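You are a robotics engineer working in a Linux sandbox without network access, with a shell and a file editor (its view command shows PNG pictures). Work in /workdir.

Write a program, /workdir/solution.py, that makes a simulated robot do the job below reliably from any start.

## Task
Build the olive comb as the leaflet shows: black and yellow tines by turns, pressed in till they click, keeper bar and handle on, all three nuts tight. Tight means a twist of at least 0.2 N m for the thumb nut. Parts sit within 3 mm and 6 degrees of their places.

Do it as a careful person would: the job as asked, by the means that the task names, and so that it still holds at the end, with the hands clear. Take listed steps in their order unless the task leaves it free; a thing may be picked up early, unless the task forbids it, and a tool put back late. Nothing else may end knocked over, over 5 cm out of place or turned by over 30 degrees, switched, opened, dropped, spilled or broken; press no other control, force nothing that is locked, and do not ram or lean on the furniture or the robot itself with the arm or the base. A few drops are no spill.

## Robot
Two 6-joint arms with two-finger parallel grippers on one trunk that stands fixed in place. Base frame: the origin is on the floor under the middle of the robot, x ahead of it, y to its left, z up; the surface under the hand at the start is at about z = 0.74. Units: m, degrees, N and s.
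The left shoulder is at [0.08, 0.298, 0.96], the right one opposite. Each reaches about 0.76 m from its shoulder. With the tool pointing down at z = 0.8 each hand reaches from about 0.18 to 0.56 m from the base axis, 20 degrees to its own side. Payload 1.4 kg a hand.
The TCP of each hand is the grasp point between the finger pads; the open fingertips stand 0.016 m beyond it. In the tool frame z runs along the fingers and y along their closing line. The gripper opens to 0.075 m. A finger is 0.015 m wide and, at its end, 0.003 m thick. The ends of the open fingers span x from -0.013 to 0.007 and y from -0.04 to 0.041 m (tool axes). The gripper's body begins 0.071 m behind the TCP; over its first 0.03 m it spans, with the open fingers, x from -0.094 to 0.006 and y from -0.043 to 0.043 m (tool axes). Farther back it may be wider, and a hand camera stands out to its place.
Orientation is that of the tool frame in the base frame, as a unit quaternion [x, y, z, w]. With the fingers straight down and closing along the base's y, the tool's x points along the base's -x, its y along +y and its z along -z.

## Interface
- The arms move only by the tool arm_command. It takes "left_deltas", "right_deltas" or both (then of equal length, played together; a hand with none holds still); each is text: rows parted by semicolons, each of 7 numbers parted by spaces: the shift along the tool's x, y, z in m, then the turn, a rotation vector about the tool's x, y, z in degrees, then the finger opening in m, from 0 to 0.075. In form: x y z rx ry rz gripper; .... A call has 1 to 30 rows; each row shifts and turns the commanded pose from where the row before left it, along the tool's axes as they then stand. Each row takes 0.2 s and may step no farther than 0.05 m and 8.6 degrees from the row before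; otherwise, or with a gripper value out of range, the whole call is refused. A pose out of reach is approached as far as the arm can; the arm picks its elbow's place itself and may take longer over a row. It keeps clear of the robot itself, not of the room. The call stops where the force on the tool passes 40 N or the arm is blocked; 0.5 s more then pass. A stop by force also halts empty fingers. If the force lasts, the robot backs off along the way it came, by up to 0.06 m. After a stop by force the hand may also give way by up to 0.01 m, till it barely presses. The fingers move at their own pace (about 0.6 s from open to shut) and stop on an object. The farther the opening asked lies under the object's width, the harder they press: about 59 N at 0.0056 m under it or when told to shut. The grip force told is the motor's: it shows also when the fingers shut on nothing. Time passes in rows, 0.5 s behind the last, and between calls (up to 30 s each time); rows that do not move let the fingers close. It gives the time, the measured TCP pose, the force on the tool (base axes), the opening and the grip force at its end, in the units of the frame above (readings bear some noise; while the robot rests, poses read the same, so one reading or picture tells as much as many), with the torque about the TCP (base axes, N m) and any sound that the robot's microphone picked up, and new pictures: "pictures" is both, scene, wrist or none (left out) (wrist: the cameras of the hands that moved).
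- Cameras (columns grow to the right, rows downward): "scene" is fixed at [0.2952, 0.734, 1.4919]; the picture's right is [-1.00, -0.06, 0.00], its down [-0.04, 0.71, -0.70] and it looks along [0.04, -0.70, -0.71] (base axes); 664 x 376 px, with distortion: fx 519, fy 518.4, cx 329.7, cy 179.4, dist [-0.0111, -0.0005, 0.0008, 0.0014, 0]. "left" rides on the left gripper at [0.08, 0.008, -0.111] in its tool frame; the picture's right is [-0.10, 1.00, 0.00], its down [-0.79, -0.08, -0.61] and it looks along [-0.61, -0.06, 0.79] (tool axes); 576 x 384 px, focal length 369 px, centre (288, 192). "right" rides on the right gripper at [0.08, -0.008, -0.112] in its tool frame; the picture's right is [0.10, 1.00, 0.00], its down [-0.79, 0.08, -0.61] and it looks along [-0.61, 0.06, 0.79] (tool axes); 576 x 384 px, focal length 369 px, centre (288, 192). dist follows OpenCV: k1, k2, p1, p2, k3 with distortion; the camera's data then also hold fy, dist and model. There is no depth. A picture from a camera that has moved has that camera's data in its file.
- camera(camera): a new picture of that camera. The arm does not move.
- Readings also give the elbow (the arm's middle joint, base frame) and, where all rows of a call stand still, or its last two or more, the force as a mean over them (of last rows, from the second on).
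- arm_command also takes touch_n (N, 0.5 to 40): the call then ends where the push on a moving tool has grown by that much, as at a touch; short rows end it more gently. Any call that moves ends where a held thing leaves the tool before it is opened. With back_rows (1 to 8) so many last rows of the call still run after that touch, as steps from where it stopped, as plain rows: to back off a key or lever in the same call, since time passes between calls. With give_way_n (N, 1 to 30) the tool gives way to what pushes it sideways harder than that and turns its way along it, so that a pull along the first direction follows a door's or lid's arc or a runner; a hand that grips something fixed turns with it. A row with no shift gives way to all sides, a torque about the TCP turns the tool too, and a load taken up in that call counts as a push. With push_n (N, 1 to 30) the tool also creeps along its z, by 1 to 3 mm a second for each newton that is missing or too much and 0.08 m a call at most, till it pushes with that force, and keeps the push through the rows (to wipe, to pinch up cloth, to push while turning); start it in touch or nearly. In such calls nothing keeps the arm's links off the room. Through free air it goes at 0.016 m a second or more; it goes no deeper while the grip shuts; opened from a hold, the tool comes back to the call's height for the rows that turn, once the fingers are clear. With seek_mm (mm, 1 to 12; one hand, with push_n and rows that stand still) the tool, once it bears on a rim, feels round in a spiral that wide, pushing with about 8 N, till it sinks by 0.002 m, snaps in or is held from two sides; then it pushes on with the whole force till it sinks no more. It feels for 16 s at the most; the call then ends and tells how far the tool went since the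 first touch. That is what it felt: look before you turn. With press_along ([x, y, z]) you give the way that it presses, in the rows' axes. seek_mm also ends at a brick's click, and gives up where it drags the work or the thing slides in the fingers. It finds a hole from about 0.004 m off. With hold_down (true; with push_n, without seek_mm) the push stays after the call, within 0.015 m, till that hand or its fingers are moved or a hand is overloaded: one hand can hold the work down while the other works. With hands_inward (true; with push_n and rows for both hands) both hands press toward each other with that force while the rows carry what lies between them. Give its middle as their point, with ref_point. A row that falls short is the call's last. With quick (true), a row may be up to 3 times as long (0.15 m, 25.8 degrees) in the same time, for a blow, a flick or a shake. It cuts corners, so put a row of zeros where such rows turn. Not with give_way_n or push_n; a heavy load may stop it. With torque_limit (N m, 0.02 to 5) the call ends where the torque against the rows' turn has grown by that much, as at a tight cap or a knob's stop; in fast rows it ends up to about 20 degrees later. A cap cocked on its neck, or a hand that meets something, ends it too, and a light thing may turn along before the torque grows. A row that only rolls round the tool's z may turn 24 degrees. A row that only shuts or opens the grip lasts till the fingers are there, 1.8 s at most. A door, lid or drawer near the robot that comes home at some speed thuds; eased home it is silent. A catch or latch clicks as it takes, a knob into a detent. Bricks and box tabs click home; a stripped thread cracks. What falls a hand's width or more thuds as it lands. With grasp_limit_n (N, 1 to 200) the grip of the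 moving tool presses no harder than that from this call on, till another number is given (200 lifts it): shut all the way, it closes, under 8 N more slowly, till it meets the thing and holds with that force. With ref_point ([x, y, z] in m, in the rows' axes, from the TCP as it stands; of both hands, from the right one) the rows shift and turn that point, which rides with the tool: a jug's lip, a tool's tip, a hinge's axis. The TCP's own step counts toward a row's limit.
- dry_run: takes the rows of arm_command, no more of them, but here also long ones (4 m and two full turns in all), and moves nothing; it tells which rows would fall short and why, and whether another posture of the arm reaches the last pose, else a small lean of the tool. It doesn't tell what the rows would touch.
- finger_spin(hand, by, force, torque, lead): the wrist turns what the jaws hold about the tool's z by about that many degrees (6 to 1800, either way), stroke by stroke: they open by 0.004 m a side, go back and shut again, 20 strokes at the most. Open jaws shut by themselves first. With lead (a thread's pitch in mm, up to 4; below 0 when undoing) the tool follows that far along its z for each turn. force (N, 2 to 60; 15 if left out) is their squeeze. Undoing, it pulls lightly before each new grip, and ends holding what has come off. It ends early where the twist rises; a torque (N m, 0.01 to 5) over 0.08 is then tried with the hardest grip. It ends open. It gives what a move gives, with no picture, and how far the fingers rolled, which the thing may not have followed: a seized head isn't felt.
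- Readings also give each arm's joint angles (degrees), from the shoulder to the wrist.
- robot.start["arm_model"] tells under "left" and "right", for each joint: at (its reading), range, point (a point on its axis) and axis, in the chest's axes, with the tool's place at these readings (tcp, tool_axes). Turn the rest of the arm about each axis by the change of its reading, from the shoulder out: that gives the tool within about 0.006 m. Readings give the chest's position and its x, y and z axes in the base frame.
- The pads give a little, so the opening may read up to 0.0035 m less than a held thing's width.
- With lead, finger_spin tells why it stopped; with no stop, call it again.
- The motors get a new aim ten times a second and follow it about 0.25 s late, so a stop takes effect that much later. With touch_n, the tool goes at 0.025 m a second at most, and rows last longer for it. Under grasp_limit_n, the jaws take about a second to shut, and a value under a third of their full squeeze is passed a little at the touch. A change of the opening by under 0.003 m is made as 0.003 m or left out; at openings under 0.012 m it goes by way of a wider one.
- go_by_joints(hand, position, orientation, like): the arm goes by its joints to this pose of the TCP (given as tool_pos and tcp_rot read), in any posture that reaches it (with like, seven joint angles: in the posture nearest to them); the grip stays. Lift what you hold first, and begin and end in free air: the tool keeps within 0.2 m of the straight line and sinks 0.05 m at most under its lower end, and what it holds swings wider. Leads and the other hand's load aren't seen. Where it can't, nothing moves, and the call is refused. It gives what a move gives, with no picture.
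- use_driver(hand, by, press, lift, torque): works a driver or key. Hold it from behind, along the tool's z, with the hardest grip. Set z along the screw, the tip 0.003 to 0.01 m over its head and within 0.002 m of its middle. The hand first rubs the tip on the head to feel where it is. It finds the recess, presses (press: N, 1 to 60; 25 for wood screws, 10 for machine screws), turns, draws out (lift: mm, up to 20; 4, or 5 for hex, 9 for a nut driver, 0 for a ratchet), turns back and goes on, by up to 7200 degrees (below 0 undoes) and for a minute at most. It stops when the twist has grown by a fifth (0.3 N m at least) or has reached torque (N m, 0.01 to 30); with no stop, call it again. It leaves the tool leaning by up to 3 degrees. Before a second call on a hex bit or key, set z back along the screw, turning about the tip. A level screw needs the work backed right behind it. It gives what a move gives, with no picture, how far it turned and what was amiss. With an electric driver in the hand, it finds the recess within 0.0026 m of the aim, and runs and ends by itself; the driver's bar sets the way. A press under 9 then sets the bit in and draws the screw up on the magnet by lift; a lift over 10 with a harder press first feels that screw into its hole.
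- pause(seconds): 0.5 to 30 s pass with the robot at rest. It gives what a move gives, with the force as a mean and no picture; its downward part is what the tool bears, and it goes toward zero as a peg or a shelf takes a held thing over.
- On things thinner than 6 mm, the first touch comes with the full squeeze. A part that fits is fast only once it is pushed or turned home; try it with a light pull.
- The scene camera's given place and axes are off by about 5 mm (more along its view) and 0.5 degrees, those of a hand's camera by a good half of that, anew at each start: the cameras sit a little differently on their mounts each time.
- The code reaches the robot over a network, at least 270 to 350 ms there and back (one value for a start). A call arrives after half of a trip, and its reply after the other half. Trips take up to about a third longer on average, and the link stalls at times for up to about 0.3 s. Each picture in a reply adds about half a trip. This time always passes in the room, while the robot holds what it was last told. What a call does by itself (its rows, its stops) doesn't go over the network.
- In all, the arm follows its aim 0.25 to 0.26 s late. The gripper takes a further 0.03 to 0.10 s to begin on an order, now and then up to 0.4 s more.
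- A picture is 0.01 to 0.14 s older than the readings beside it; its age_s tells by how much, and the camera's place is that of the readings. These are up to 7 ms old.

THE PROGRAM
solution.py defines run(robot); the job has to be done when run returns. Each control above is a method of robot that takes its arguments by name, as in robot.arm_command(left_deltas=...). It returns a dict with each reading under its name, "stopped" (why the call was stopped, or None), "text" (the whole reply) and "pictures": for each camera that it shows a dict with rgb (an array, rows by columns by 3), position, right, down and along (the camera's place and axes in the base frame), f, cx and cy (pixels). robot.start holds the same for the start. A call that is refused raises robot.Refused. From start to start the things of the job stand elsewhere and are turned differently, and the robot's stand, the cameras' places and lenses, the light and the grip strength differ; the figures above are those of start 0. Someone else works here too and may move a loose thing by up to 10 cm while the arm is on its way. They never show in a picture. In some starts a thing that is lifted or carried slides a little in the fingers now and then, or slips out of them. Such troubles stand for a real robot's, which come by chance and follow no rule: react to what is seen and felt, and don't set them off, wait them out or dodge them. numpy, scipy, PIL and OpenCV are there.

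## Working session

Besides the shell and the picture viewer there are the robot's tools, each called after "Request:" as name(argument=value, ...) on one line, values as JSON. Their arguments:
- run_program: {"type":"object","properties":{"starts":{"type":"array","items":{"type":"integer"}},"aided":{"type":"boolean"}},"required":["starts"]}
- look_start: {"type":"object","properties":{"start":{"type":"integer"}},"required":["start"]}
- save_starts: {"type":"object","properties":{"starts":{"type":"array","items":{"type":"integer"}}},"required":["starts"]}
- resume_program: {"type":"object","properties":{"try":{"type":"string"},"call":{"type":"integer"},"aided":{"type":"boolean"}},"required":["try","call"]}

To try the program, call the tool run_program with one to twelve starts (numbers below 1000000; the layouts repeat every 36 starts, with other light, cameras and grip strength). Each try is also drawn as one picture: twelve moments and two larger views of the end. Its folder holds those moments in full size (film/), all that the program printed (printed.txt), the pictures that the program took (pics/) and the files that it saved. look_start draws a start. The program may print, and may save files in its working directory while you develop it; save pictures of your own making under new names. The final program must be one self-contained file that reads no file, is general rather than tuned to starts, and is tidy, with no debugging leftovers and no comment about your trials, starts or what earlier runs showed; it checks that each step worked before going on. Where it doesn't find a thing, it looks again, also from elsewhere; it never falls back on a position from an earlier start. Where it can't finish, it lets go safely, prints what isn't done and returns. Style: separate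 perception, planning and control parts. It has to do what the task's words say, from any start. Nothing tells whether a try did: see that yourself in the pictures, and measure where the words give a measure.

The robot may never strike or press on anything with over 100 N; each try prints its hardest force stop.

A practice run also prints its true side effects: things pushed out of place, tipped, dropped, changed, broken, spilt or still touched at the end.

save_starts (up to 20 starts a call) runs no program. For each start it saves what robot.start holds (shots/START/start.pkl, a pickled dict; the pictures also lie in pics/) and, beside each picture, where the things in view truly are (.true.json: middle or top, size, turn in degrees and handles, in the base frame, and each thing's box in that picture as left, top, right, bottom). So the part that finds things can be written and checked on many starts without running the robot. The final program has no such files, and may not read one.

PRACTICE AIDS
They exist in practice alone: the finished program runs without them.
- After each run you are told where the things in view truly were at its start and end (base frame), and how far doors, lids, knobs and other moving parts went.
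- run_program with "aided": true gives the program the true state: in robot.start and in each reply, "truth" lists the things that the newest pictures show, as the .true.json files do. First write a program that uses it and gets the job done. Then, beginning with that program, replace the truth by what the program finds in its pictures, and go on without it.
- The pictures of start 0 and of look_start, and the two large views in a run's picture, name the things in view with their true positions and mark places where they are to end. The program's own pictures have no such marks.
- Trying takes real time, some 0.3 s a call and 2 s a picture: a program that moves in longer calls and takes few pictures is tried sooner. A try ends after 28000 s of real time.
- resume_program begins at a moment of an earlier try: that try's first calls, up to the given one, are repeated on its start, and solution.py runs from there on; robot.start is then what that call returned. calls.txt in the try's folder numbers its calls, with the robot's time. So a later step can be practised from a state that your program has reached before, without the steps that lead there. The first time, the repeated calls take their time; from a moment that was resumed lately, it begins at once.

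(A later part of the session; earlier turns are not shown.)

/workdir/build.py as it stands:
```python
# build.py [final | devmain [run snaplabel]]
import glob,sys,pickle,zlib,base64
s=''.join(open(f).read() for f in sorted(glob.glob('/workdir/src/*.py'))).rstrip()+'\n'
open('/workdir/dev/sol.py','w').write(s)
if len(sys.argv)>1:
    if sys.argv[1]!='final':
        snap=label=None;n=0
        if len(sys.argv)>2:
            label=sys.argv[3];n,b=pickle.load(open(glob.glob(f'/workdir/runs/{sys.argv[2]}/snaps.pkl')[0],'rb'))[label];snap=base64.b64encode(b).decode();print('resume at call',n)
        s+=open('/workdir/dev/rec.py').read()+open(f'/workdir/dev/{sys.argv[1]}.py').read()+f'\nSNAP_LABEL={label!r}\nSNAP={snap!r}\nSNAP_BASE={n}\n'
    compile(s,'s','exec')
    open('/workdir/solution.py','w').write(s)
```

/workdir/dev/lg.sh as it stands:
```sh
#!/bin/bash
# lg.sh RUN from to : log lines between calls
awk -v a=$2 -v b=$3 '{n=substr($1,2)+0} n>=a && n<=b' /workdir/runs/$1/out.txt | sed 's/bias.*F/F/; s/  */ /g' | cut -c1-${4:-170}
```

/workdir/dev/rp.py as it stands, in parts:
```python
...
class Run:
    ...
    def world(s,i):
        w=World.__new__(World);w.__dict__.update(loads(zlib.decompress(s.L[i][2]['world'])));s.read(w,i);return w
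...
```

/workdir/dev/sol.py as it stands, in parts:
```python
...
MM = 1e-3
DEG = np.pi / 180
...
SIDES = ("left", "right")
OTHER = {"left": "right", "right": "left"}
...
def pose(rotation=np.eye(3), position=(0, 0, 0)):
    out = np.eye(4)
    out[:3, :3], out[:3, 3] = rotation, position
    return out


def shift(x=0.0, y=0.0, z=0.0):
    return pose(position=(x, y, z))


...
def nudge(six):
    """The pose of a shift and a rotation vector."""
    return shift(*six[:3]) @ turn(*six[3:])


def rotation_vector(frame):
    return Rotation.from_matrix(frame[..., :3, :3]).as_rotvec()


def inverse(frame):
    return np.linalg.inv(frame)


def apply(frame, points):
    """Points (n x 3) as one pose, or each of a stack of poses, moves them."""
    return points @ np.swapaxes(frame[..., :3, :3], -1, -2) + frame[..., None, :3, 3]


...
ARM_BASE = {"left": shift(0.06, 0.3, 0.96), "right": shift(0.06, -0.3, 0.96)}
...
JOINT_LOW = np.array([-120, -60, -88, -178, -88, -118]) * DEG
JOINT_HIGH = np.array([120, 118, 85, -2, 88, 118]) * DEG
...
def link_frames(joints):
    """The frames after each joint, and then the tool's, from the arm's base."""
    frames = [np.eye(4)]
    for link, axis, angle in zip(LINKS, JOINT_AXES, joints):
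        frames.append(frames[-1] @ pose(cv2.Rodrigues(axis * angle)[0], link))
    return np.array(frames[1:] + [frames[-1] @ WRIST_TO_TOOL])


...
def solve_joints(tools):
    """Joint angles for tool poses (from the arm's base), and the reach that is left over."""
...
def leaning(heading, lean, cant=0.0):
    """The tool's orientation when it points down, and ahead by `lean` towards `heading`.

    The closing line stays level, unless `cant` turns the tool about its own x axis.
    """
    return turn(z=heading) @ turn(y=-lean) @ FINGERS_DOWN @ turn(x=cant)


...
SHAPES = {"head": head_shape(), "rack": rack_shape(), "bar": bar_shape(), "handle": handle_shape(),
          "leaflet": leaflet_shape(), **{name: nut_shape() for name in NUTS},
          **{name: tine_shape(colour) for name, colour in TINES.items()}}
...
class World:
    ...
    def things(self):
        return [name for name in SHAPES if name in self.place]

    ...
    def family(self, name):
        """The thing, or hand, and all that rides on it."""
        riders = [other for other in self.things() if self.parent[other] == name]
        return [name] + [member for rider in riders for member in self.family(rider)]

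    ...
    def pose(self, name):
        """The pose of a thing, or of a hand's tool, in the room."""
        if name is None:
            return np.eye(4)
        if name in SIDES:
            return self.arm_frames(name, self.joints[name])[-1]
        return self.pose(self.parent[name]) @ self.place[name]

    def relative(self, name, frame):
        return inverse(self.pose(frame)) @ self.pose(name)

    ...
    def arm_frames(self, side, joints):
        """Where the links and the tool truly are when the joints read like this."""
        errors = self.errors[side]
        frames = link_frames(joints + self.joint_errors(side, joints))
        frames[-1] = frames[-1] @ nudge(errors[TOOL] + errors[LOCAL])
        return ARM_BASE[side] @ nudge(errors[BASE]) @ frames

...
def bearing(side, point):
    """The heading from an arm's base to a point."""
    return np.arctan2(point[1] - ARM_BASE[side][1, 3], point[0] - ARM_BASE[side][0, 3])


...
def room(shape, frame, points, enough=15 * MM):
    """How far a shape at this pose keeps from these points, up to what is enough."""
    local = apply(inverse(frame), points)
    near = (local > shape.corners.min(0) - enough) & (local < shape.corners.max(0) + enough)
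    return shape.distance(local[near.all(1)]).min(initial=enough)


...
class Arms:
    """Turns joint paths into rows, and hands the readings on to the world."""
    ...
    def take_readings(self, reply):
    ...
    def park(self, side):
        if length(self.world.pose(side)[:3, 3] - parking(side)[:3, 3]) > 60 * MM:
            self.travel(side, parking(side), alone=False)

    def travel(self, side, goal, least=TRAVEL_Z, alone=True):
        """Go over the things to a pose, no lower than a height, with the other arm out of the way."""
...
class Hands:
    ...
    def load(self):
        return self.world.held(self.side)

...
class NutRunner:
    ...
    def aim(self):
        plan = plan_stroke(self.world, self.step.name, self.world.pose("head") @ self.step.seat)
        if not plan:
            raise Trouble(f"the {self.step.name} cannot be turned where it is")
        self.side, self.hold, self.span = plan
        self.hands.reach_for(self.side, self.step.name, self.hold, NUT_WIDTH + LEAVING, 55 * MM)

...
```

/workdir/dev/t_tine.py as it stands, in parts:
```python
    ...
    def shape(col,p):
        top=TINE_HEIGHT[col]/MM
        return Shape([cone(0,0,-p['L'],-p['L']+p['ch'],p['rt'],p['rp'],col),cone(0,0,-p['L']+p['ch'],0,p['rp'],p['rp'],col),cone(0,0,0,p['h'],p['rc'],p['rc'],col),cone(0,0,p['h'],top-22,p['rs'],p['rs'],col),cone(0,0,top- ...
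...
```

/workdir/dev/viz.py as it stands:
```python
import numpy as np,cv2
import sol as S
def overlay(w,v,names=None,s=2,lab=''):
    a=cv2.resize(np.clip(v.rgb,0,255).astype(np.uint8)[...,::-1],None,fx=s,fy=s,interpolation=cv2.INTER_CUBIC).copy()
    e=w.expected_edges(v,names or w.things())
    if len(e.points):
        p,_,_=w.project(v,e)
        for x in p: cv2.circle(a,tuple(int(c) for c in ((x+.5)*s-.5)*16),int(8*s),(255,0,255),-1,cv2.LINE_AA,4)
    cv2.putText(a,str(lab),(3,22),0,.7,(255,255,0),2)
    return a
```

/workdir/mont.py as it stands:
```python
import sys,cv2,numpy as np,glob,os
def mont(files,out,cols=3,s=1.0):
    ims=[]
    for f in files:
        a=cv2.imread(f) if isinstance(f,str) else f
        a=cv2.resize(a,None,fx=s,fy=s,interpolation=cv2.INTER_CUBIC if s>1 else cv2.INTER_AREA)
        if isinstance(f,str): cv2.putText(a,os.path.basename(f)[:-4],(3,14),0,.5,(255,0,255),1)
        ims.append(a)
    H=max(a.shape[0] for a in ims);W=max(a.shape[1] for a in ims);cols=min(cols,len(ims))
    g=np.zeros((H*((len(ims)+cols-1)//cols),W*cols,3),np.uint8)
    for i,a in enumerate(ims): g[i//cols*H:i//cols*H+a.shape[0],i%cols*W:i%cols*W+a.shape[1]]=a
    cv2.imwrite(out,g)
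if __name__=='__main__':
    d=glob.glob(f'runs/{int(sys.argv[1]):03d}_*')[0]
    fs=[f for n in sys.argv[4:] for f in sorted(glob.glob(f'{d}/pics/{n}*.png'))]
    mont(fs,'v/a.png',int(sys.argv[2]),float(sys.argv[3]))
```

```bash
cd /workdir; ls -d runs/01[34]*; cat dev/x5.py; for d in runs/013* runs/014*; do grep -v -E "track|glide|travel" $d/out.txt | cut -c1-150 | head -48; done
```

```text
runs/013_start11
runs/014_start13
def main(job, rec, label):
    w, a = job.world, job.arms
    side = 'right'; name = job.steps[0].name
    def rep(tag):
        T = w.pose(side); r = a.reply
        say(tag, (T[:3,3]/MM).round(1), 'yaw %.1f' % (np.arctan2(T[1,1],T[0,1])/DEG), r[side+'_contact_force'], r[side+'_ft_torque'], 'lag', ((a.aim[side]-w.joints[side])/DEG).round(2), r[side+'_finger_gap'])
    def look():
        v = a.view(side); w.loosen_about('head', w.pose(name), spread(1.5,0,0,4)); track(w, v, 'head'); say(truth('nut', w.pose(name)[:3, 3]), truth('bar'))
    def ahead(force, torque):
        frames = w.arm_frames(side, w.joints[side]); p = w.pose(name)[:3,3]; f = np.array([0,0,-force])
        return joint_twists(frames).T @ np.r_[f, np.cross(p, f) + [0,0,-torque]] / STIFFNESS
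    look()
    a.set_fingers(side, 0); rep('grip')
    for tq in (0.0, 0.3, 0.5, 0.5, 0.5, 0.5, 0.5, 0.5, None, 0.7, 0.7, 0.7, 0.7, None, 0.9, 0.9, 0.9, None, -0.2, -0.3, -0.4, -0.4, -0.5, -0.5, -0.6, -0.6, -0.6, -0.6, None):
        if tq is None: look(); continue
        base = w.joints[side]; d = ahead(15, tq); d0 = ahead(15, 0)
        a.play(side, [base + s*d0 for s in (0.3,0.6,1)] + [base + d0 + s*(d-d0) for s in (0.3,0.6,1,1)]); rep('tq %.1f' % tq)
        q = w.joints[side]; a.play(side, [a.aim[side] + s*(q-a.aim[side]) for s in (0.4,0.8,1)]); rep('     relaxed')
[16 116] real time 39.30 cpu 1.35 pictures 8
[1 950] [([0.426, -0.15, 0.789], -8.0, 0)] [([0.364, -0.021, 0.774], 116.0, 0)]
[2 952] grip [ 429.9 -153.7  801.4] yaw 69.5 [-0.4, -0.4, -0.1] [0.1, 0.02, -0.03] lag [ 0.02 -0.03  0.07  0.01  0.05  0.08] 0.03
[3 955] tq 0.0 [ 429.6 -154.4  798.9] yaw 69.6 [1.0, -0.7, 13.3] [0.21, -0.16, -0.03] lag [-0.    3.64  2.02 -0.71 -2.25 -0.12] 0.03
[4 956]      relaxed [ 429.9 -153.6  800.8] yaw 69.6 [-2.5, -1.0, 0.5] [0.11, -0.04, 0.02] lag [-0.01  0.23  0.06 -0.11 -0.22  0.02] 0.03
[5 959] tq 0.3 [ 429.9 -154.7  799. ] yaw 69.3 [-1.1, -1.4, 12.1] [0.33, -0.18, 0.15] lag [-0.05  3.73  2.02 -0.78 -2.32 -1.58] 0.03
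[6 960]      relaxed [ 429.6 -153.3  801.5] yaw 69.5 [1.1, -0.2, -0.6] [0.12, -0.07, 0.08] lag [-0.19  0.31  0.07 -0.22 -0.2  -0.13] 0.03
[7 962] tq 0.5 [ 430.2 -154.9  799. ] yaw 68.6 [1.5, 0.6, 13.2] [0.29, -0.2, 0.22] lag [ 0.02  3.58  2.1  -0.75 -2.34 -2.24] 0.03
[8 964]      relaxed [ 430.8 -154.2  801.6] yaw 68.7 [7.9, 2.6, 0.3] [0.01, -0.05, -0.09] lag [ 0.04  0.23  0.22 -0.27 -0.3  -0.15] 0.03
[9 966] tq 0.5 [ 430.4 -155.1  799.2] yaw 67.9 [-0.9, 0.0, 11.0] [0.29, -0.19, 0.22] lag [-0.26  3.54  2.17 -1.02 -2.36 -2.22] 0.03
[10 968]      relaxed [ 430.2 -154.1  801.3] yaw 68.1 [-2.4, -1.3, -0.5] [0.06, -0.06, -0.04] lag [-0.01  0.3  -0.03 -0.1  -0.35 -0.14] 0.03
[11 970] tq 0.5 [ 430.4 -155.   799.2] yaw 67.4 [-0.6, -0.6, 12.0] [0.23, -0.2, 0.19] lag [-0.22  3.67  2.04 -0.81 -2.4  -2.27] 0.03
[12 972]      relaxed [ 429.9 -154.6  801.3] yaw 67.5 [-8.1, -2.4, -0.7] [0.08, -0.06, 0.01] lag [ 0.02  0.25  0.03 -0.28 -0.28 -0.18] 0.03
[13 974] tq 0.5 [ 430.7 -155.   799.2] yaw 67.0 [1.5, 0.8, 13.2] [0.29, -0.24, 0.26] lag [-0.26  3.51  2.32 -0.91 -2.51 -2.44] 0.03
[14 975]      relaxed [ 431.1 -154.1  801.6] yaw 67.1 [5.5, 1.2, -0.5] [0.02, 0.01, -0.12] lag [ 0.05  0.04  0.48 -0.54 -0.36 -0.15] 0.03
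[15 978] tq 0.5 [ 431.1 -155.   799.5] yaw 66.3 [4.4, 2.0, 11.2] [0.11, -0.23, 0.41] lag [-0.21  3.66  2.03 -0.91 -2.56 -2.23] 0.03
[16 979]      relaxed [ 431.4 -154.   801.8] yaw 66.5 [2.5, 2.3, -0.7] [0.0, -0.03, -0.08] lag [ 0.02  0.25  0.09 -0.13 -0.4  -0.23] 0.03
[17 982] tq 0.5 [ 431.3 -154.9  799.1] yaw 65.9 [-4.6, -0.2, 12.6] [0.12, -0.26, 0.22] lag [-0.3   3.46  2.23 -1.08 -2.46 -2.35] 0.03
[18 983]      relaxed [ 432.1 -153.3  801.6] yaw 66.2 [10.3, 2.1, 0.8] [0.06, 0.01, -0.09] lag [-0.13 -0.03  0.63 -0.57 -0.33 -0.19] 0.03
[19 983] [([0.427, -0.149, 0.789], -11.0, 1)] [([0.365, -0.021, 0.775], 116.0, 1)]
[20 987] tq 0.7 [ 431.8 -154.7  799.1] yaw 64.4 [1.8, 0.3, 12.7] [0.24, -0.28, 0.31] lag [-0.21  3.67  1.99 -1.03 -2.44 -2.5 ] 0.03
[21 988]      relaxed [ 431.1 -154.4  801.5] yaw 64.6 [-3.3, -1.4, -0.5] [-0.01, -0.04, 0.0] lag [ 0.03  0.21  0.17 -0.47 -0.28 -0.24] 0.03
[22 991] tq 0.7 [ 432.  -154.9  799.1] yaw 62.9 [1.3, 0.5, 12.5] [0.26, -0.24, 0.33] lag [-0.32  3.52  2.25 -1.03 -2.57 -2.53] 0.03
[23 992]      relaxed [ 431.5 -154.2  801.5] yaw 63.0 [-3.4, -0.8, 0.4] [0.05, -0.02, 0.02] lag [-0.06  0.25  0.11 -0.38 -0.23 -0.1 ] 0.03
[24 994] tq 0.7 [ 432.1 -155.1  799.3] yaw 61.5 [-0.8, -0.1, 11.9] [0.34, -0.19, 0.34] lag [-0.3   3.66  2.05 -0.96 -2.58 -2.72] 0.03
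[25 996]      relaxed [ 432.6 -154.2  801.5] yaw 61.6 [4.3, 2.6, -0.2] [-0.21, -0.07, -0.09] lag [ 0.05  0.08  0.35 -0.35 -0.38 -0.22] 0.03
[26 998] tq 0.7 [ 432.9 -155.1  799.3] yaw 60.5 [0.9, 2.4, 13.0] [0.12, -0.3, 0.34] lag [-0.35  3.45  2.38 -1.35 -2.69 -3.07] 0.03
[27 1000]      relaxed [ 432.2 -154.4  801.4] yaw 60.6 [-7.0, -0.5, 1.2] [-0.08, -0.14, 0.0] lag [-0.01  0.19  0.12 -0.39 -0.31 -0.1 ] 0.03
[28 1000] [([0.428, -0.149, 0.789], -16.0, 3)] [([0.366, -0.021, 0.775], 116.0, 3)]
[29 1004] tq 0.9 [ 432.7 -154.9  799.2] yaw 58.1 [-0.5, -0.9, 11.7] [0.21, -0.21, 0.37] lag [-0.49  3.7   1.96 -1.08 -2.44 -2.92] 0.03
[30 1005]      relaxed [ 432.2 -154.2  801.7] yaw 58.2 [-4.0, -1.0, 0.4] [-0.02, -0.15, 0.01] lag [-0.04  0.24  0.14 -0.41 -0.28 -0.12] 0.03
[31 1007] tq 0.9 [ 432.9 -154.8  799.5] yaw 55.8 [0.1, -0.3, 12.8] [0.26, -0.17, 0.37] lag [-0.41  3.69  1.96 -1.04 -2.64 -3.14] 0.03
[32 1009]      relaxed [ 433.5 -154.   801.9] yaw 56.0 [8.1, 4.0, 0.1] [-0.02, -0.05, -0.1] lag [ 0.01 -0.09  0.7  -0.72 -0.26 -0.18] 0.03
[33 1011] tq 0.9 [ 433.6 -155.   799.5] yaw 54.0 [1.4, 0.5, 12.7] [0.1, -0.29, 0.46] lag [-0.46  3.62  2.   -1.25 -2.62 -3.43] 0.03
[34 1013]      relaxed [ 433.5 -154.   802. ] yaw 54.1 [8.2, 2.0, 1.1] [-0.07, -0.05, -0.17] lag [ 0.    0.21  0.22 -0.38 -0.32 -0.11] 0.03
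[35 1013] [([0.43, -0.148, 0.79], -23.0, 4)] [([0.366, -0.02, 0.775], 116.0, 4)]
[36 1016] tq -0.2 [ 433.8 -154.3  799.8] yaw 54.3 [2.2, 0.8, 12.3] [0.11, -0.13, -0.13] lag [-0.02  3.33  2.56 -1.47 -3.12  0.76] 0.03
[37 1018]      relaxed [ 434.3 -153.2  802.2] yaw 54.3 [7.9, 2.1, 0.6] [0.0, -0.03, -0.18] lag [ 0.   -0.03  0.59 -0.63 -0.31  0.05] 0.03
[38 1020] tq -0.3 [ 434.  -153.5  799.9] yaw 54.6 [0.6, 0.9, 11.6] [0.05, -0.17, -0.19] lag [ 0.09  3.37  2.44 -1.53 -3.14  1.22] 0.03
[39 1022]      relaxed [ 433.7 -153.   801.7] yaw 54.6 [-6.2, -1.5, 1.0] [-0.01, -0.13, -0.03] lag [ 0.08  0.06  0.25 -0.45 -0.29 -0.02] 0.03
[40 1024] tq -0.4 [ 434.  -153.4  799.8] yaw 55.0 [0.0, 1.2, 11.6] [0.03, -0.19, -0.27] lag [ 0.27  3.56  2.22 -1.27 -3.29  1.65] 0.03
[41 1026]      relaxed [ 435.  -152.9  802.5] yaw 54.9 [7.1, 3.1, 0.7] [0.03, -0.13, -0.12] lag [ 0.17  0.16  0.34 -0.36 -0.34 -0.02] 0.03
[42 1028] tq -0.4 [ 434.5 -153.6  799.7] yaw 55.7 [-1.7, 1.4, 11.3] [-0.04, -0.25, -0.21] lag [ 0.14  3.55  2.02 -1.18 -3.18  1.3 ] 0.03
[43 1030]      relaxed [ 434.5 -152.4  802.1] yaw 55.7 [-6.5, -2.0, -0.2] [-0.07, -0.07, -0.03] lag [-0.03 -0.26  0.94 -1.07 -0.31  0.02] 0.03
[44 1032] tq -0.5 [ 435.  -153.3  799.8] yaw 57.0 [-0.7, 0.5, 11.0] [0.02, -0.26, -0.16] lag [ 0.26  3.34  2.49 -1.51 -3.12  1.41] 0.03
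[45 1034]      relaxed [ 435.  -152.3  802.4] yaw 56.9 [0.0, 0.2, -0.3] [0.07, -0.06, 0.04] lag [ 0.03 -0.03  0.6  -0.75 -0.34  0.07] 0.03
[46 1036] tq -0.5 [ 435.  -153.   799.7] yaw 57.8 [-6.0, -1.2, 12.2] [0.1, -0.31, -0.2] lag [ 0.27  3.41  2.24 -1.46 -3.14  1.75] 0.03
[47 1037]      relaxed [ 435.4 -152.1  802.6] yaw 57.7 [-0.1, -0.8, -0.1] [0.06, -0.03, -0.02] lag [ 0.04 -0.01  0.66 -0.76 -0.26  0.06] 0.03
[48 1040] tq -0.6 [ 435.7 -153.1  799.8] yaw 59.4 [-4.3, -2.0, 11.9] [0.05, -0.27, -0.36] lag [ 0.28  3.17  2.62 -1.72 -3.08  1.49] 0.03
```

```bash
cd /workdir/dev; python - <<'E'
from rp import *
R=Run('012_start13')
print([(i,[(int((t['yaw']-[h for h in T if h['name']=='keeper bar'][0]['yaw'])%360),t['centre'][2]) for t in T if 'nut' in t['name'] and t['centre'][2]>.78]) for i in R.P[-9:] for T in [R.L[i][2]['truth']] if any(h['name']=='keeper bar' for h in T)])
for s in (37,38,40,43,45,46):
    R=Run(f'015_start{s}');I=[i for i,(n,k,r) in enumerate(R.L) if 'torque_limit' in k][:19]
    h='left' if 'left_deltas' in R.L[I[0]][1] else 'right'
    print(s,'free',np.array([R.L[i][2][h+'_ft_torque'][2] for i in I[8:]]))
    a=Arms.__new__(Arms);w=R.world(max(p for p in R.P if p<I[-1]));a.world=w;rows=[]
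    for i in range(I[-1]-2,I[-1]+18):
        if 'aim_before' not in R.L[i+1][2] or R.L[i][0]!='arm_command': break
        a.take_readings(R.L[i][2]);T=w.pose(h);lag=R.L[i+1][2]['aim_before'][h]-w.joints[h]
        rows.append([np.arctan2(T[1,1],T[0,1])/DEG,R.L[i][2][h+'_ft_torque'][2],lag[5]/DEG,R.L[i][2][h+'_contact_force'][2],w.gap[h]/MM])
        if w.gap[h]>.03: break
    rows=np.array(rows);print('  ang',(rows[0,0]-rows[:,0]).round(1),'\n  tw',rows[:,1],'\n  lag6',rows[:,2].round(1),'\n  Fz',rows[:,3].round())
E
```

```text
[(298, [(239, 0.795)]), (317, [(122, 0.793)]), (337, [(7, 0.792)]), (360, [(249, 0.791)]), (379, [(132, 0.789)]), (395, [(236, 0.789)]), (398, [(236, 0.789)]), (400, [(236, 0.789)]), (404, [(353, 0.863), (236, 0.789)])]
37 free [0.05 0.05 0.06 0.05 0.04 0.08 0.06 0.07 0.11 0.05 0.01]
  ang [ 0.  -0.2 18.4 18.2 19.4 22.  25.  27.8 30.8 34.2 37.  39.7 39.6 39.7] 
  tw [-0.03  0.06  0.01  0.    0.22  0.37  0.29  0.33  0.28  0.28  0.3   0.39 -0.07  0.02] 
  lag6 [-1.2 -1.3  0.  -0.3 -1.9 -2.3 -2.3 -2.5 -2.5 -2.1 -2.4 -2.6  0.3  0.4] 
  Fz [-0. 12.  1. 14. 12. 12. 13. 12. 13. 12. 13. 13. -1. -2.]
38 free [ 0.06  0.06  0.11  0.11  0.12  0.12  0.07  0.1   0.11  0.11 -0.13]
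  ang [ 0.  -0.4 17.5 17.6 18.6 21.1 23.9 26.4 26.4 26.3] 
  tw [-0.06 -0.02 -0.13  0.    0.14  0.25  0.34  0.35 -0.03 -0.02] 
  lag6 [ 0.4  0.3  0.  -0.1 -1.9 -2.5 -2.5 -3.1 -0.2 -0.2] 
  Fz [-1. 13. -0. 14. 15. 14. 14. 15.  0.  0.]
40 free [ 0.06  0.1   0.11  0.05  0.12  0.04  0.09  0.    0.11  0.09 -0.11]
  ang [ 0.  -0.  18.  18.1 19.3 22.2 24.9 27.5 30.4 33.2 33.  33. ] 
  tw [ 0.09 -0.04 -0.11  0.03  0.25  0.32  0.34  0.33  0.35  0.42  0.04  0.  ] 
  lag6 [-0.  -0.4  0.  -0.1 -1.8 -1.9 -2.3 -2.5 -2.7 -2.9 -0.1 -0.1] 
  Fz [ 1. 13.  0. 13. 12. 12. 14. 12. 12. 13.  2. -0.]
43 free [ 0.1   0.05  0.12  0.09  0.11  0.09  0.11  0.11  0.1   0.08 -0.14]
  ang [ 0.   0.4 17.5 17.2 18.2 21.1 23.7 26.7 29.5 32.7 35.8 38.6 41.7 44.8 47.7 50.4 50.  49.9] 
  tw [-0.02  0.02 -0.14 -0.06  0.23  0.22  0.36  0.3   0.27  0.2   0.22  0.2   0.27  0.19  0.28  0.4  -0.12 -0.05] 
  lag6 [-0.2 -0.   0.  -0.3 -2.2 -2.4 -2.6 -2.7 -2.9 -2.6 -2.5 -2.6 -2.5 -2.2 -2.2 -2.5 -0.1 -0.2] 
  Fz [-0. 14.  1. 13. 14. 14. 15. 14. 13. 14. 13. 13. 14. 14. 14. 15.  0. -1.]
45 free [-0.04 -0.02 -0.03 -0.04  0.04  0.03  0.06  0.08 -0.03 -0.04  0.02]
  ang [0.] 
  tw [-0.05] 
  lag6 [0.1] 
  Fz [2.]
46 free [ 0.08  0.09  0.09  0.02  0.12  0.04  0.12  0.    0.08  0.15 -0.08]
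  ang [ 0.   0.4 15.5 15.5 17.9 21.1 18.6 18.4] 
  tw [ 0.    0.06 -0.08  0.13  0.45  0.3  -0.18 -0.07] 
  lag6 [ 0.2 -0.   0.   0.  -0.5 -0.2  0.3 -0.2] 
  Fz [-0. 18.  0. 18. 14. 14. -0.  1.]
```

```bash
cd /workdir; dev/lg.sh 015_start44 434 458 135; echo;  dev/lg.sh 015_start46 484 507 135; python3 - <<'E'
import pickle
for s,a,b in ((44,441,456),(46,488,503)):
  L=pickle.load(open(f'/workdir/runs/015_start{s}/log.pkl','rb'))
  for i in range(a,b):
    n,k,r=L[i]
    if n!='camera': print(i,[x for x in k if 'deltas' not in x],r['left_tool_pos'],r['left_contact_force'],r['left_finger_gap'],r['left_joint angles'][4:])
E
```

```text
[434 1049] > sits right nut 2
[435 1054] travel r [424. -78. 893.] lean 0 miss [ 2.9 -0.5 -4.3] F [4.0, 3.5, 0.4] gap 35.7
[436 1054] track right head True 203/265 206/266 [-9.7 18.3 0. ] [ 0. 0. -8.4] arm [-3.9 4.5 0.3]
[436 1054] HEIGHT nut 2 1.23 42/42 [([0.439, -0.066, 0.789], 90.0, 0)]
[436 1054] < sits True
[436 1054] SNAP nut 1
[436 1054] > take nut 1 (0 4 20)
[437 1061] travel r [ 200. -500. 1000.] lean 0 miss [-0.1 4.3 0.3] F [3.7, -2.8, 3.3] gap 35.7
[439 1070] travel l [ 383. -143. 820.] lean 30 miss [-5.2 -1.8 4. ] F [0.7, -1.6, 0.6] gap 18.0
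[440 1070] track left nut 1 True 45/45 [ 0.1 0.1 -0. ] [ 0. -0. -0.] arm [-0.4 -0.1 -0. ]
[441 1073] travel l [ 400. -173. 760.] lean 30 miss [-2.4 2.3 -2.3] F [-2.0, 2.0, 1.9] gap 42.9
[442 1073] track left nut 1 True 61/61 [0.2 0.2 0. ] [0. 0. 0.] arm [-1.1 -0.4 -0.2]
[443 1075] glide l [ 400. -173. 760.] lean 30 miss [-0.4 1.4 -1.8] F [-2.8, 3.5, 0.5] gap 42.9
[444 1077] glide l [ 400. -173. 760.] lean 30 miss [ 0.4 0.6 -1.2] F [-0.7, 0.6, 0.3] gap 42.9
[445 1078] > insert head (-0.143 0.000 0) 0.0130 0.0100
[446 1086] travel l [589. 178. 864.] lean 30 miss [3.3 0.3 2.1] F [-1.1, 0.0, 0.0] gap 26.1
[447 1086] track left nut 1 True 38/38 [ 0.6 -0. 1.1] [-0. -0.2 -0. ] arm [0. 0. 0.]
[447 1086] track left head True 434/468 [-0.7 -0.8 0. ] [-0. 0. 0.] arm [-1. -1. -0.5]
[448 1089] travel l [610. 162. 816.] lean 30 miss [5.1 1.1 7.8] F [6.9, 0.1, 1.5] gap 26.1
[449 1091] glide l [610. 162. 816.] lean 30 miss [3. 0.7 1.9] F [3.4, -0.6, -1.0] gap 26.1
[450 1092] glide l [610. 162. 816.] lean 30 miss [1.1 0.9 0.3] F [-15.7, 2.8, 0.3] gap 26.1
[451 1092] track left nut 1 True 38/38 [ 0. -0. 0.] [ 0. 0. -0.] arm [0. 0. 0.]
[451 1092] track left head True 447/465 [-0.1 -0.4 0. ] [-0. 0. 0.] arm [ 0.1 -0.8 0.2]
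[452 1095] glide l [609. 162. 816.] lean 30 miss [ 3.1 -1.6 5.6] F [2.4, -0.7, -0.4] gap 26.1
[453 1097] glide l [609. 162. 816.] lean 30 miss [ 2.5 -0.1 3.9] F [16.7, -3.5, -1.2] gap 26.1
[454 1098] glide l [609. 162. 816.] lean 30 miss [-1.8 -0.3 -1.7] F [-2.2, 0.9, -1.0] gap 26.1
[455 1099] glide l [609. 162. 816.] lean 30 miss [ 0.8 -0.7 0.7] F [-16.1, 3.0, -0.4] gap 26.1
[456 1101] glide l [609. 162. 816.] lean 30 miss [ 1.2 -2.3 4.3] F [14.1, -2.2, -0.4] gap 26.1
[457 1103] glide l [609. 162. 797.] lean 30 miss [ 0.9 -0.4 6.4] F [-1.1, -0.4, 3.2] gap 25.8
[457 1103] > let_go head (-0.143 0.000 0)
[458 1104] TROUBLE the nut 1 cannot be turned where it is ['tighten', 'aim']
[458 1104] SNAP trouble458
[458 1104] PLAN ((head (0.542 -0.038 -80))) cpu 5.94
[458 1104] > move head (0.542 -0.038 -80)
[458 1104] > take head (0 4 0)

[484 1244] travel l [557. 156. 805.] lean 10 miss [-2.3 -1.3 0.7] F [10.4, -3.5, -0.1] gap 35.7
[485 1245] glide l [557. 156. 805.] lean 10 miss [-1. -0.6 3.4] F [-6.9, 1.5, 0.2] gap 35.7
[486 1246] glide l [557. 156. 805.] lean 10 miss [ 0.1 -0.7 1.1] F [-14.4, 2.6, 0.7] gap 35.7
[502 1287] travel l [503. 163. 837.] lean 53 miss [-4.4 3.2 -0.4] F [-0.3, -0.4, 1.5] gap 35.7
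[503 1287] track left head None 100/591 186/593 [ 0. -0. 0.] [-0. -0. -0.] arm [0. 0. 0.]
[503 1287] > find_again head left
[504 1293] travel l [420. 83. 966.] lean 12 miss [-3.5 3.2 -4.5] F [0.2, 0.7, -0.4] gap 35.7
[505 1293] recognise left head True 585/627 [-15.6 -59.6 -0. ] [ -0. -0. -24.4] arm [ 0. -0. 0.5]
[505 1293] TROUBLE the head is not where it was ['tighten', 'aim', 'reach_for', 'make_sure']
[505 1293] SNAP trouble505
[505 1293] > find_again head
[506 1297] travel l [370. 118. 966.] lean 12 miss [-2.7 0.9 -2.4] F [1.9, -2.4, 1.3] gap 35.7
[507 1297] recognise left head True 658/695 563/657 [-1.2 -0.4 -0. ] [-0. 0. 0.2] arm [ 0. -0. 0.5]
[507 1297] TROUBLE the nut 2 cannot be brought to its place ['plan_arrangement', 'plan_arrangement']
[507 1297] SNAP trouble507
[507 1297] TROUBLE the nut 2 cannot be brought to its place ['plan_arrangement', 'plan_arrangement']
[507 1297] SNAP trouble507
[507 1297] TROUBLE the nut 2 cannot be brought to its place ['plan_arrangement', 'plan_arrangement']
[507 1297] SNAP trouble507
[507 1297] TROUBLE the nut 2 cannot be brought to its place ['plan_arrangement', 'plan_arrangement']
[507 1297] SNAP trouble507
[507 1297] TROUBLE the nut 2 cannot be brought to its place ['plan_arrangement', 'plan_arrangement']
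[507 1297] SNAP trouble507
[507 1297] TROUBLE the nut 2 cannot be brought to its place ['plan_arrangement', 'plan_arrangement']
[507 1297] SNAP trouble507
[507 1297] GAVE UP the nut 2 cannot be brought to its place
441 [] [0.4054, -0.1772, 0.7601] [-2.0, 2.0, 1.9] 0.0429 [32.0, 88.0, -6.7]
443 [] [0.4087, -0.1775, 0.7608] [-2.8, 3.5, 0.5] 0.0429 [32.3, 87.8, -6.9]
444 [] [0.4095, -0.1783, 0.7614] [-0.7, 0.6, 0.3] 0.0429 [32.4, 87.4, -6.9]
445 ['grasp_limit_n'] [0.4093, -0.1783, 0.7616] [3.2, -5.4, 0.5] 0.0261 [33.0, 87.5, -6.8]
446 [] [0.5988, 0.174, 0.8654] [-1.1, 0.0, 0.0] 0.0261 [45.2, 77.1, -26.7]
448 [] [0.6214, 0.1574, 0.8228] [6.9, 0.1, 1.5] 0.0261 [42.7, 78.1, -25.3]
449 [] [0.6193, 0.1569, 0.8168] [3.4, -0.6, -1.0] 0.0261 [40.6, 78.3, -25.0]
450 [] [0.6175, 0.1574, 0.8152] [-15.7, 2.8, 0.3] 0.0261 [41.8, 78.0, -25.3]
452 [] [0.619, 0.1557, 0.8204] [2.4, -0.7, -0.4] 0.0261 [42.8, 78.4, -25.2]
453 [] [0.6186, 0.1577, 0.8186] [16.7, -3.5, -1.2] 0.0261 [41.2, 78.4, -25.2]
454 [] [0.6142, 0.1574, 0.813] [-2.2, 0.9, -1.0] 0.0261 [41.2, 78.1, -25.2]
455 [] [0.6168, 0.1568, 0.8154] [-16.1, 3.0, -0.4] 0.0261 [41.5, 78.3, -25.2]
488 ['torque_limit'] [0.5557, 0.1562, 0.8037] [9.5, -1.7, -2.4] 0.0265 [65.0, 94.0, 37.1]
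489 ['grasp_limit_n'] [0.5589, 0.1555, 0.8096] [-1.4, -0.3, -0.7] 0.0355 [65.5, 93.8, 36.5]
490 ['quick'] [0.5591, 0.1502, 0.8127] [11.3, -3.1, -1.0] 0.0355 [74.7, 97.2, 96.5]
491 ['grasp_limit_n'] [0.5589, 0.1521, 0.8107] [4.6, -1.3, 1.0] 0.0267 [74.1, 97.2, 96.5]
492 ['torque_limit'] [0.5554, 0.1557, 0.809] [-10.9, 2.7, 2.7] 0.0267 [67.0, 93.6, 37.0]
493 ['grasp_limit_n'] [0.5555, 0.1559, 0.8099] [0.4, -0.8, 0.2] 0.0357 [66.2, 93.5, 36.8]
494 ['quick'] [0.5572, 0.154, 0.8006] [13.0, -3.7, -1.0] 0.0357 [75.1, 97.8, 96.7]
495 ['grasp_limit_n'] [0.5568, 0.1553, 0.7981] [4.6, -2.2, 1.0] 0.0269 [74.1, 97.7, 96.6]
496 ['torque_limit'] [0.5592, 0.1563, 0.8009] [16.7, -4.5, -4.4] 0.0271 [64.0, 94.1, 38.0]
497 ['grasp_limit_n'] [0.5595, 0.1569, 0.8037] [-1.0, -0.2, -1.2] 0.0359 [64.1, 94.2, 37.4]
498 ['quick'] [0.5589, 0.1531, 0.8052] [9.5, -2.8, 0.3] 0.0359 [74.0, 97.6, 96.7]
499 ['grasp_limit_n'] [0.558, 0.1534, 0.8027] [-5.1, 1.1, -0.8] 0.0267 [73.9, 97.6, 96.7]
500 ['torque_limit'] [0.5547, 0.1571, 0.8018] [-16.0, 3.2, 1.1] 0.0267 [65.6, 93.7, 36.8]
501 ['grasp_limit_n'] [0.5557, 0.1565, 0.802] [2.5, -0.8, -0.3] 0.0357 [65.4, 93.8, 36.7]
502 [] [0.5007, 0.1637, 0.8386] [-0.3, -0.4, 1.5] 0.0357 [-23.9, 99.3, 6.7]
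```

```bash
cd /workdir/dev; cat > pathchk.py <<'E'
from rp import *
def path(R,i):
    n,k,r=R.L[i];h='left' if 'left_deltas' in k else 'right';T=link_frames(r['aim_before'][h])[-1];out=[]
    for row in k[h+'_deltas'].split(';'):
        x=np.array(row.split(),float);T=T@nudge(np.r_[x[:3],x[3:6]*DEG]);out.append(solve_joints(T)[0])
    return h,out
if __name__=='__main__':
    R=Run(sys.argv[1]);i=int(sys.argv[2]);w=R.world(min(p for p in R.P if p>i));h,Q=path(R,i)
    for q in Q:
        T=w.arm_frames(h,q)[-1];d={n:min(room(w.shape(m),T@w.relative(m,h),apply(w.pose(n),SHAPES[n].cloud),.05) for m in w.family(h)) for n in w.things() if n not in w.family(h)};n=min(d,key=d.get)
        print((T[:3,3]*1e3).round(),'lean %d'%(np.arccos(-T[2,2])/DEG),(q/DEG).round(),n,'%.0f'%(d[n]*1e3))
E
python pathchk.py 015_start46 502; python rp.py 015_start46 3 1 483 503 505 >/dev/null
```

```text
[552. 156. 815.] lean 9 [-15.  66. -51. -24.   4.  37.] nut 2 4
[552. 156. 826.] lean 9 [-15.  66. -53. -21.   4.  37.] nut 2 9
[551. 157. 836.] lean 8 [-15.  68. -59. -17.   4.  37.] black tine 6 13
[548. 157. 863.] lean 9 [-15.  65. -60. -14.   4.  37.] black tine 6 16
[544. 158. 879.] lean 9 [-15.  64. -62. -11.   4.  37.] black tine 6 17
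[540. 160. 888.] lean 9 [-15.  63. -61. -10.   4.  37.] black tine 6 19
[539. 160. 893.] lean 9 [-15.  61. -59. -11.   4.  37.] black tine 6 22
[538. 160. 894.] lean 9 [-15.  61. -59. -11.   4.  37.] black tine 6 23
[542. 160. 894.] lean 11 [-15.  59. -56. -14.   4.  36.] black tine 6 22
[548. 157. 895.] lean 14 [-15.  56. -49. -21.   5.  33.] black tine 6 22
[555. 153. 895.] lean 19 [-16.  50. -38. -31.   5.  30.] black tine 6 28
[557. 150. 895.] lean 25 [-17.  44. -26. -43.   6.  26.] black tine 6 30
[554. 149. 894.] lean 31 [-18.  38. -14. -55.   7.  22.] black tine 6 28
[546. 150. 893.] lean 37 [-18.  31.  -1. -67.   8.  18.] black tine 6 22
[532. 153. 891.] lean 43 [-19.  25.  12. -80.   8.  14.] black tine 6 20
[517. 157. 890.] lean 47 [-20.  20.  23. -91.   9.  11.] black tine 6 29
[505. 161. 888.] lean 51 [-20.  17.  29. -98.   9.   8.] black tine 6 37
[499. 163. 888.] lean 52 [ -20.   16.   33. -102.   10.    7.] black tine 6 42
[496. 164. 887.] lean 53 [ -20.   15.   35. -103.   10.    7.] black tine 6 44
[495. 164. 879.] lean 52 [ -20.   16.   35. -104.   10.    7.] black tine 6 39
[495. 164. 871.] lean 52 [ -20.   17.   36. -106.   10.    7.] black tine 6 35
[495. 164. 859.] lean 52 [ -20.   19.   37. -109.   10.    7.] black tine 6 30
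[495. 164. 848.] lean 52 [ -20.   21.   37. -111.   10.    7.] black tine 6 28
[495. 164. 841.] lean 52 [ -20.   22.   38. -113.   10.    7.] black tine 6 28
[495. 164. 838.] lean 52 [ -20.   23.   38. -114.   10.    7.] black tine 6 28
[495. 164. 836.] lean 52 [ -20.   23.   38. -114.   10.    7.] black tine 6 28
```

View /workdir/v/a.png

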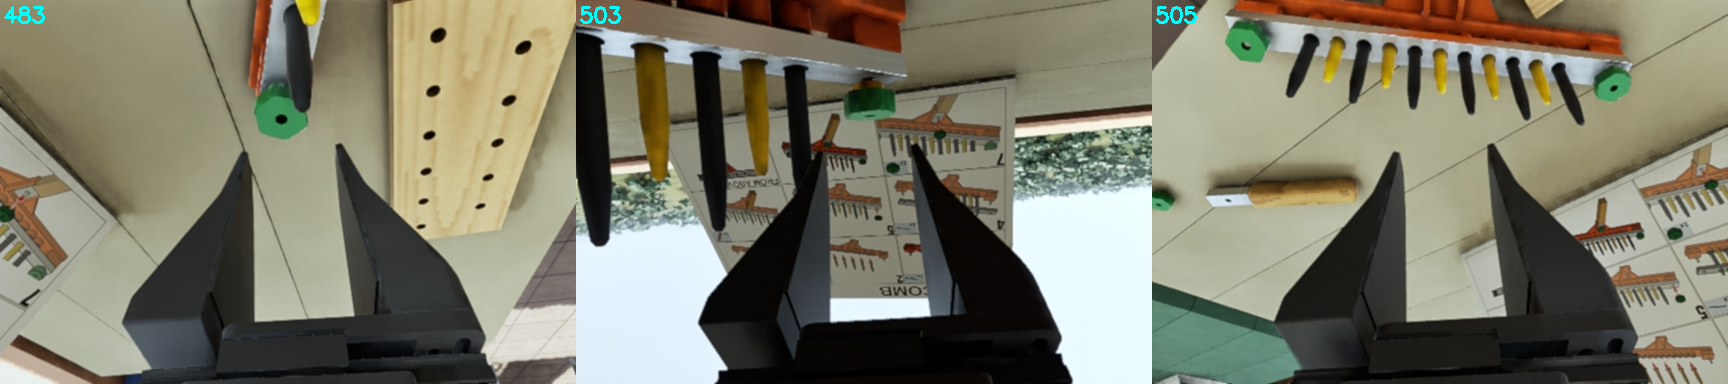

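```bash
cd /workdir; cat > dev/x6.py <<'E'
def main(job, rec, label):
    w, a = job.world, job.arms
    seed = int(abs(rec.start['right_tool_pos'][1]) * 1e4); rng = np.random.default_rng(seed); out = []
    for side in SIDES:
        a.park(OTHER[side]); sg = 1 if side == 'left' else -1
        a.travel(side, shift(0.42, sg * 0.25, 1.0) @ leaning(0, 0), alone=False)
        T0 = ARM_BASE[side] @ link_frames(a.aim[side])[-1]
        n = 0
        while n < 130:
            y = sg * rng.uniform(-0.15, 0.55); z = rng.choice([rng.uniform(0.755, 0.85), rng.uniform(0.755, 1.0)])
            lean = rng.uniform(-15, 53) * DEG; hd = bearing(side, np.array([0.3, y])) + rng.uniform(-105, 105) * DEG
            xs = np.arange(0.46, 0.1, -0.008); Ts = np.array([shift(x, y, z) @ leaning(hd, lean) for x in xs])
            q, sp = solve_joints(inverse(ARM_BASE[side]) @ Ts); ok = (sp > 0.005) & ((q > JOINT_LOW) & (q < JOINT_HIGH)).all(1)
            if ok.sum() < 5: continue
            i0 = ok.argmax(); i1 = i0 + np.r_[ok[i0:], False].argmin(); Ts = Ts[i0:i1]
            Ts = np.concatenate([Ts[:-20:3], Ts[-20:]])[:28]
            seq = [T0, Ts[0]] + list(Ts[1:]); gap = rng.choice([0.036, 0.02, 0.075], p=[.6, .2, .2])
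            rows = '; '.join(' '.join('%.5f' % v for v in (*(inverse(p) @ r)[:3, 3], *(rotation_vector(inverse(p) @ r) / DEG), gap)) for p, r in zip(seq, seq[1:]))
            try: t = rec.robot.dry_run(**{side + '_deltas': rows})['text']
            except rec.Refused as e: t = 'REFUSED ' + str(e)
            out.append((side, Ts, gap, t)); n += 1
    pickle.dump(out, open('dry.pkl', 'wb'))
E
python build.py x6
```

```text
(no output)
```

Request:
run_program(starts=[48,49], aided=true)

```text
start 48: the program ran to its end; ended at 4 s after 1 calls; force stops 0; side effects: none; picture: runs/016_start48/film.png
truly, at the start (base frame, m): comb head middle [0.659, -0.1, 0.767], turned 78.0 degrees; keeper bar middle [0.414, -0.281, 0.746], turned -83.0 degrees; comb handle middle [0.488, -0.362, 0.753], turned 3.0 degrees; long tine middle [0.417, 0.265, 0.794], turned -61.0 degrees; long tine middle [0.435, 0.233, 0.794], turned -61.0 degrees; long tine middle [0.452, 0.202, 0.794], turned -61.0 degrees; long tine middle [0.47, 0.17, 0.794], turned -61.0 degrees; long tine middle [0.487, 0.139, 0.794], turned -61.0 degrees; long tine middle [0.505, 0.108, 0.794], turned -61.0 degrees; short tine middle [0.384, 0.225, 0.783], turned -61.0 degrees; short tine middle [0.402, 0.194, 0.783], turned -61.0 degrees; short tine middle [0.419, 0.163, 0.783], turned -61.0 degrees; short tine middle [0.437, 0.131, 0.783], turned -61.0 degrees; short tine middle [0.454, 0.1, 0.783], turned -61.0 degrees; thumb nut middle [0.656, -0.309, 0.748], turned -57.0 degrees; thumb nut middle [0.538, -0.388, 0.748], turned 157.0 degrees
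truly, at the end (base frame, m): comb head middle [0.659, -0.1, 0.767], turned 78.0 degrees; keeper bar middle [0.414, -0.281, 0.746], turned -83.0 degrees; comb handle middle [0.488, -0.362, 0.753], turned 3.0 degrees; long tine middle [0.417, 0.265, 0.794], turned -61.0 degrees; long tine middle [0.435, 0.233, 0.794], turned -61.0 degrees; long tine middle [0.452, 0.202, 0.794], turned -61.0 degrees; long tine middle [0.47, 0.17, 0.794], turned -61.0 degrees; long tine middle [0.487, 0.139, 0.794], turned -61.0 degrees; long tine middle [0.505, 0.108, 0.794], turned -61.0 degrees; short tine middle [0.384, 0.225, 0.783], turned -61.0 degrees; short tine middle [0.402, 0.194, 0.783], turned -61.0 degrees; short tine middle [0.419, 0.163, 0.783], turned -61.0 degrees; short tine middle [0.437, 0.131, 0.783], turned -61.0 degrees; short tine middle [0.454, 0.1, 0.783], turned -61.0 degrees; thumb nut middle [0.656, -0.309, 0.748], turned -57.0 degrees; thumb nut middle [0.538, -0.388, 0.748], turned 157.0 degrees
e, goal)
    ~~~~~~~~~~^^^^^^^^^^^^
  File "solution.py", line 1650, in check
    raise Trouble(f"the {side} arm cannot go where it should")
<run_path>.Trouble: the left arm cannot go where it should

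start 49: the program ran to its end; ended at 3 s after 1 calls; force stops 0; side effects: none; picture: runs/016_start49/film.png
truly, at the start (base frame, m): comb head middle [0.547, -0.166, 0.767], turned -86.0 degrees; keeper bar middle [0.306, -0.369, 0.746], turned -74.0 degrees; comb handle middle [0.39, -0.338, 0.753], turned 0.0 degrees; long tine middle [0.425, 0.308, 0.794], turned -101.0 degrees; long tine middle [0.418, 0.273, 0.794], turned -101.0 degrees; long tine middle [0.411, 0.237, 0.794], turned -101.0 degrees; long tine middle [0.404, 0.202, 0.794], turned -101.0 degrees; long tine middle [0.398, 0.167, 0.794], turned -101.0 degrees; long tine middle [0.391, 0.131, 0.794], turned -101.0 degrees; short tine middle [0.374, 0.299, 0.783], turned -101.0 degrees; short tine middle [0.367, 0.264, 0.783], turned -101.0 degrees; short tine middle [0.361, 0.229, 0.783], turned -101.0 degrees; short tine middle [0.354, 0.193, 0.783], turned -101.0 degrees; short tine middle [0.347, 0.158, 0.783], turned -101.0 degrees; thumb nut middle [0.45, -0.396, 0.748], turned 12.0 degrees; thumb nut middle [0.446, -0.303, 0.748], turned 14.0 degrees
truly, at the end (base frame, m): comb head middle [0.547, -0.166, 0.767], turned -86.0 degrees; keeper bar middle [0.306, -0.369, 0.746], turned -74.0 degrees; comb handle middle [0.39, -0.338, 0.753], turned 0.0 degrees; long tine middle [0.425, 0.308, 0.794], turned -101.0 degrees; long tine middle [0.418, 0.273, 0.794], turned -101.0 degrees; long tine middle [0.411, 0.237, 0.794], turned -101.0 degrees; long tine middle [0.404, 0.202, 0.794], turned -101.0 degrees; long tine middle [0.398, 0.167, 0.794], turned -101.0 degrees; long tine middle [0.391, 0.131, 0.794], turned -101.0 degrees; short tine middle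 [0.374, 0.299, 0.783], turned -101.0 degrees; short tine middle [0.367, 0.264, 0.783], turned -101.0 degrees; short tine middle [0.361, 0.229, 0.783], turned -101.0 degrees; short tine middle [0.354, 0.193, 0.783], turned -101.0 degrees; short tine middle [0.347, 0.158, 0.783], turned -101.0 degrees; thumb nut middle [0.45, -0.396, 0.748], turned 12.0 degrees; thumb nut middle [0.446, -0.303, 0.748], turned 14.0 degrees
e, goal)
    ~~~~~~~~~~^^^^^^^^^^^^
  File "solution.py", line 1650, in check
    raise Trouble(f"the {side} arm cannot go where it should")
<run_path>.Trouble: the left arm cannot go where it should
```

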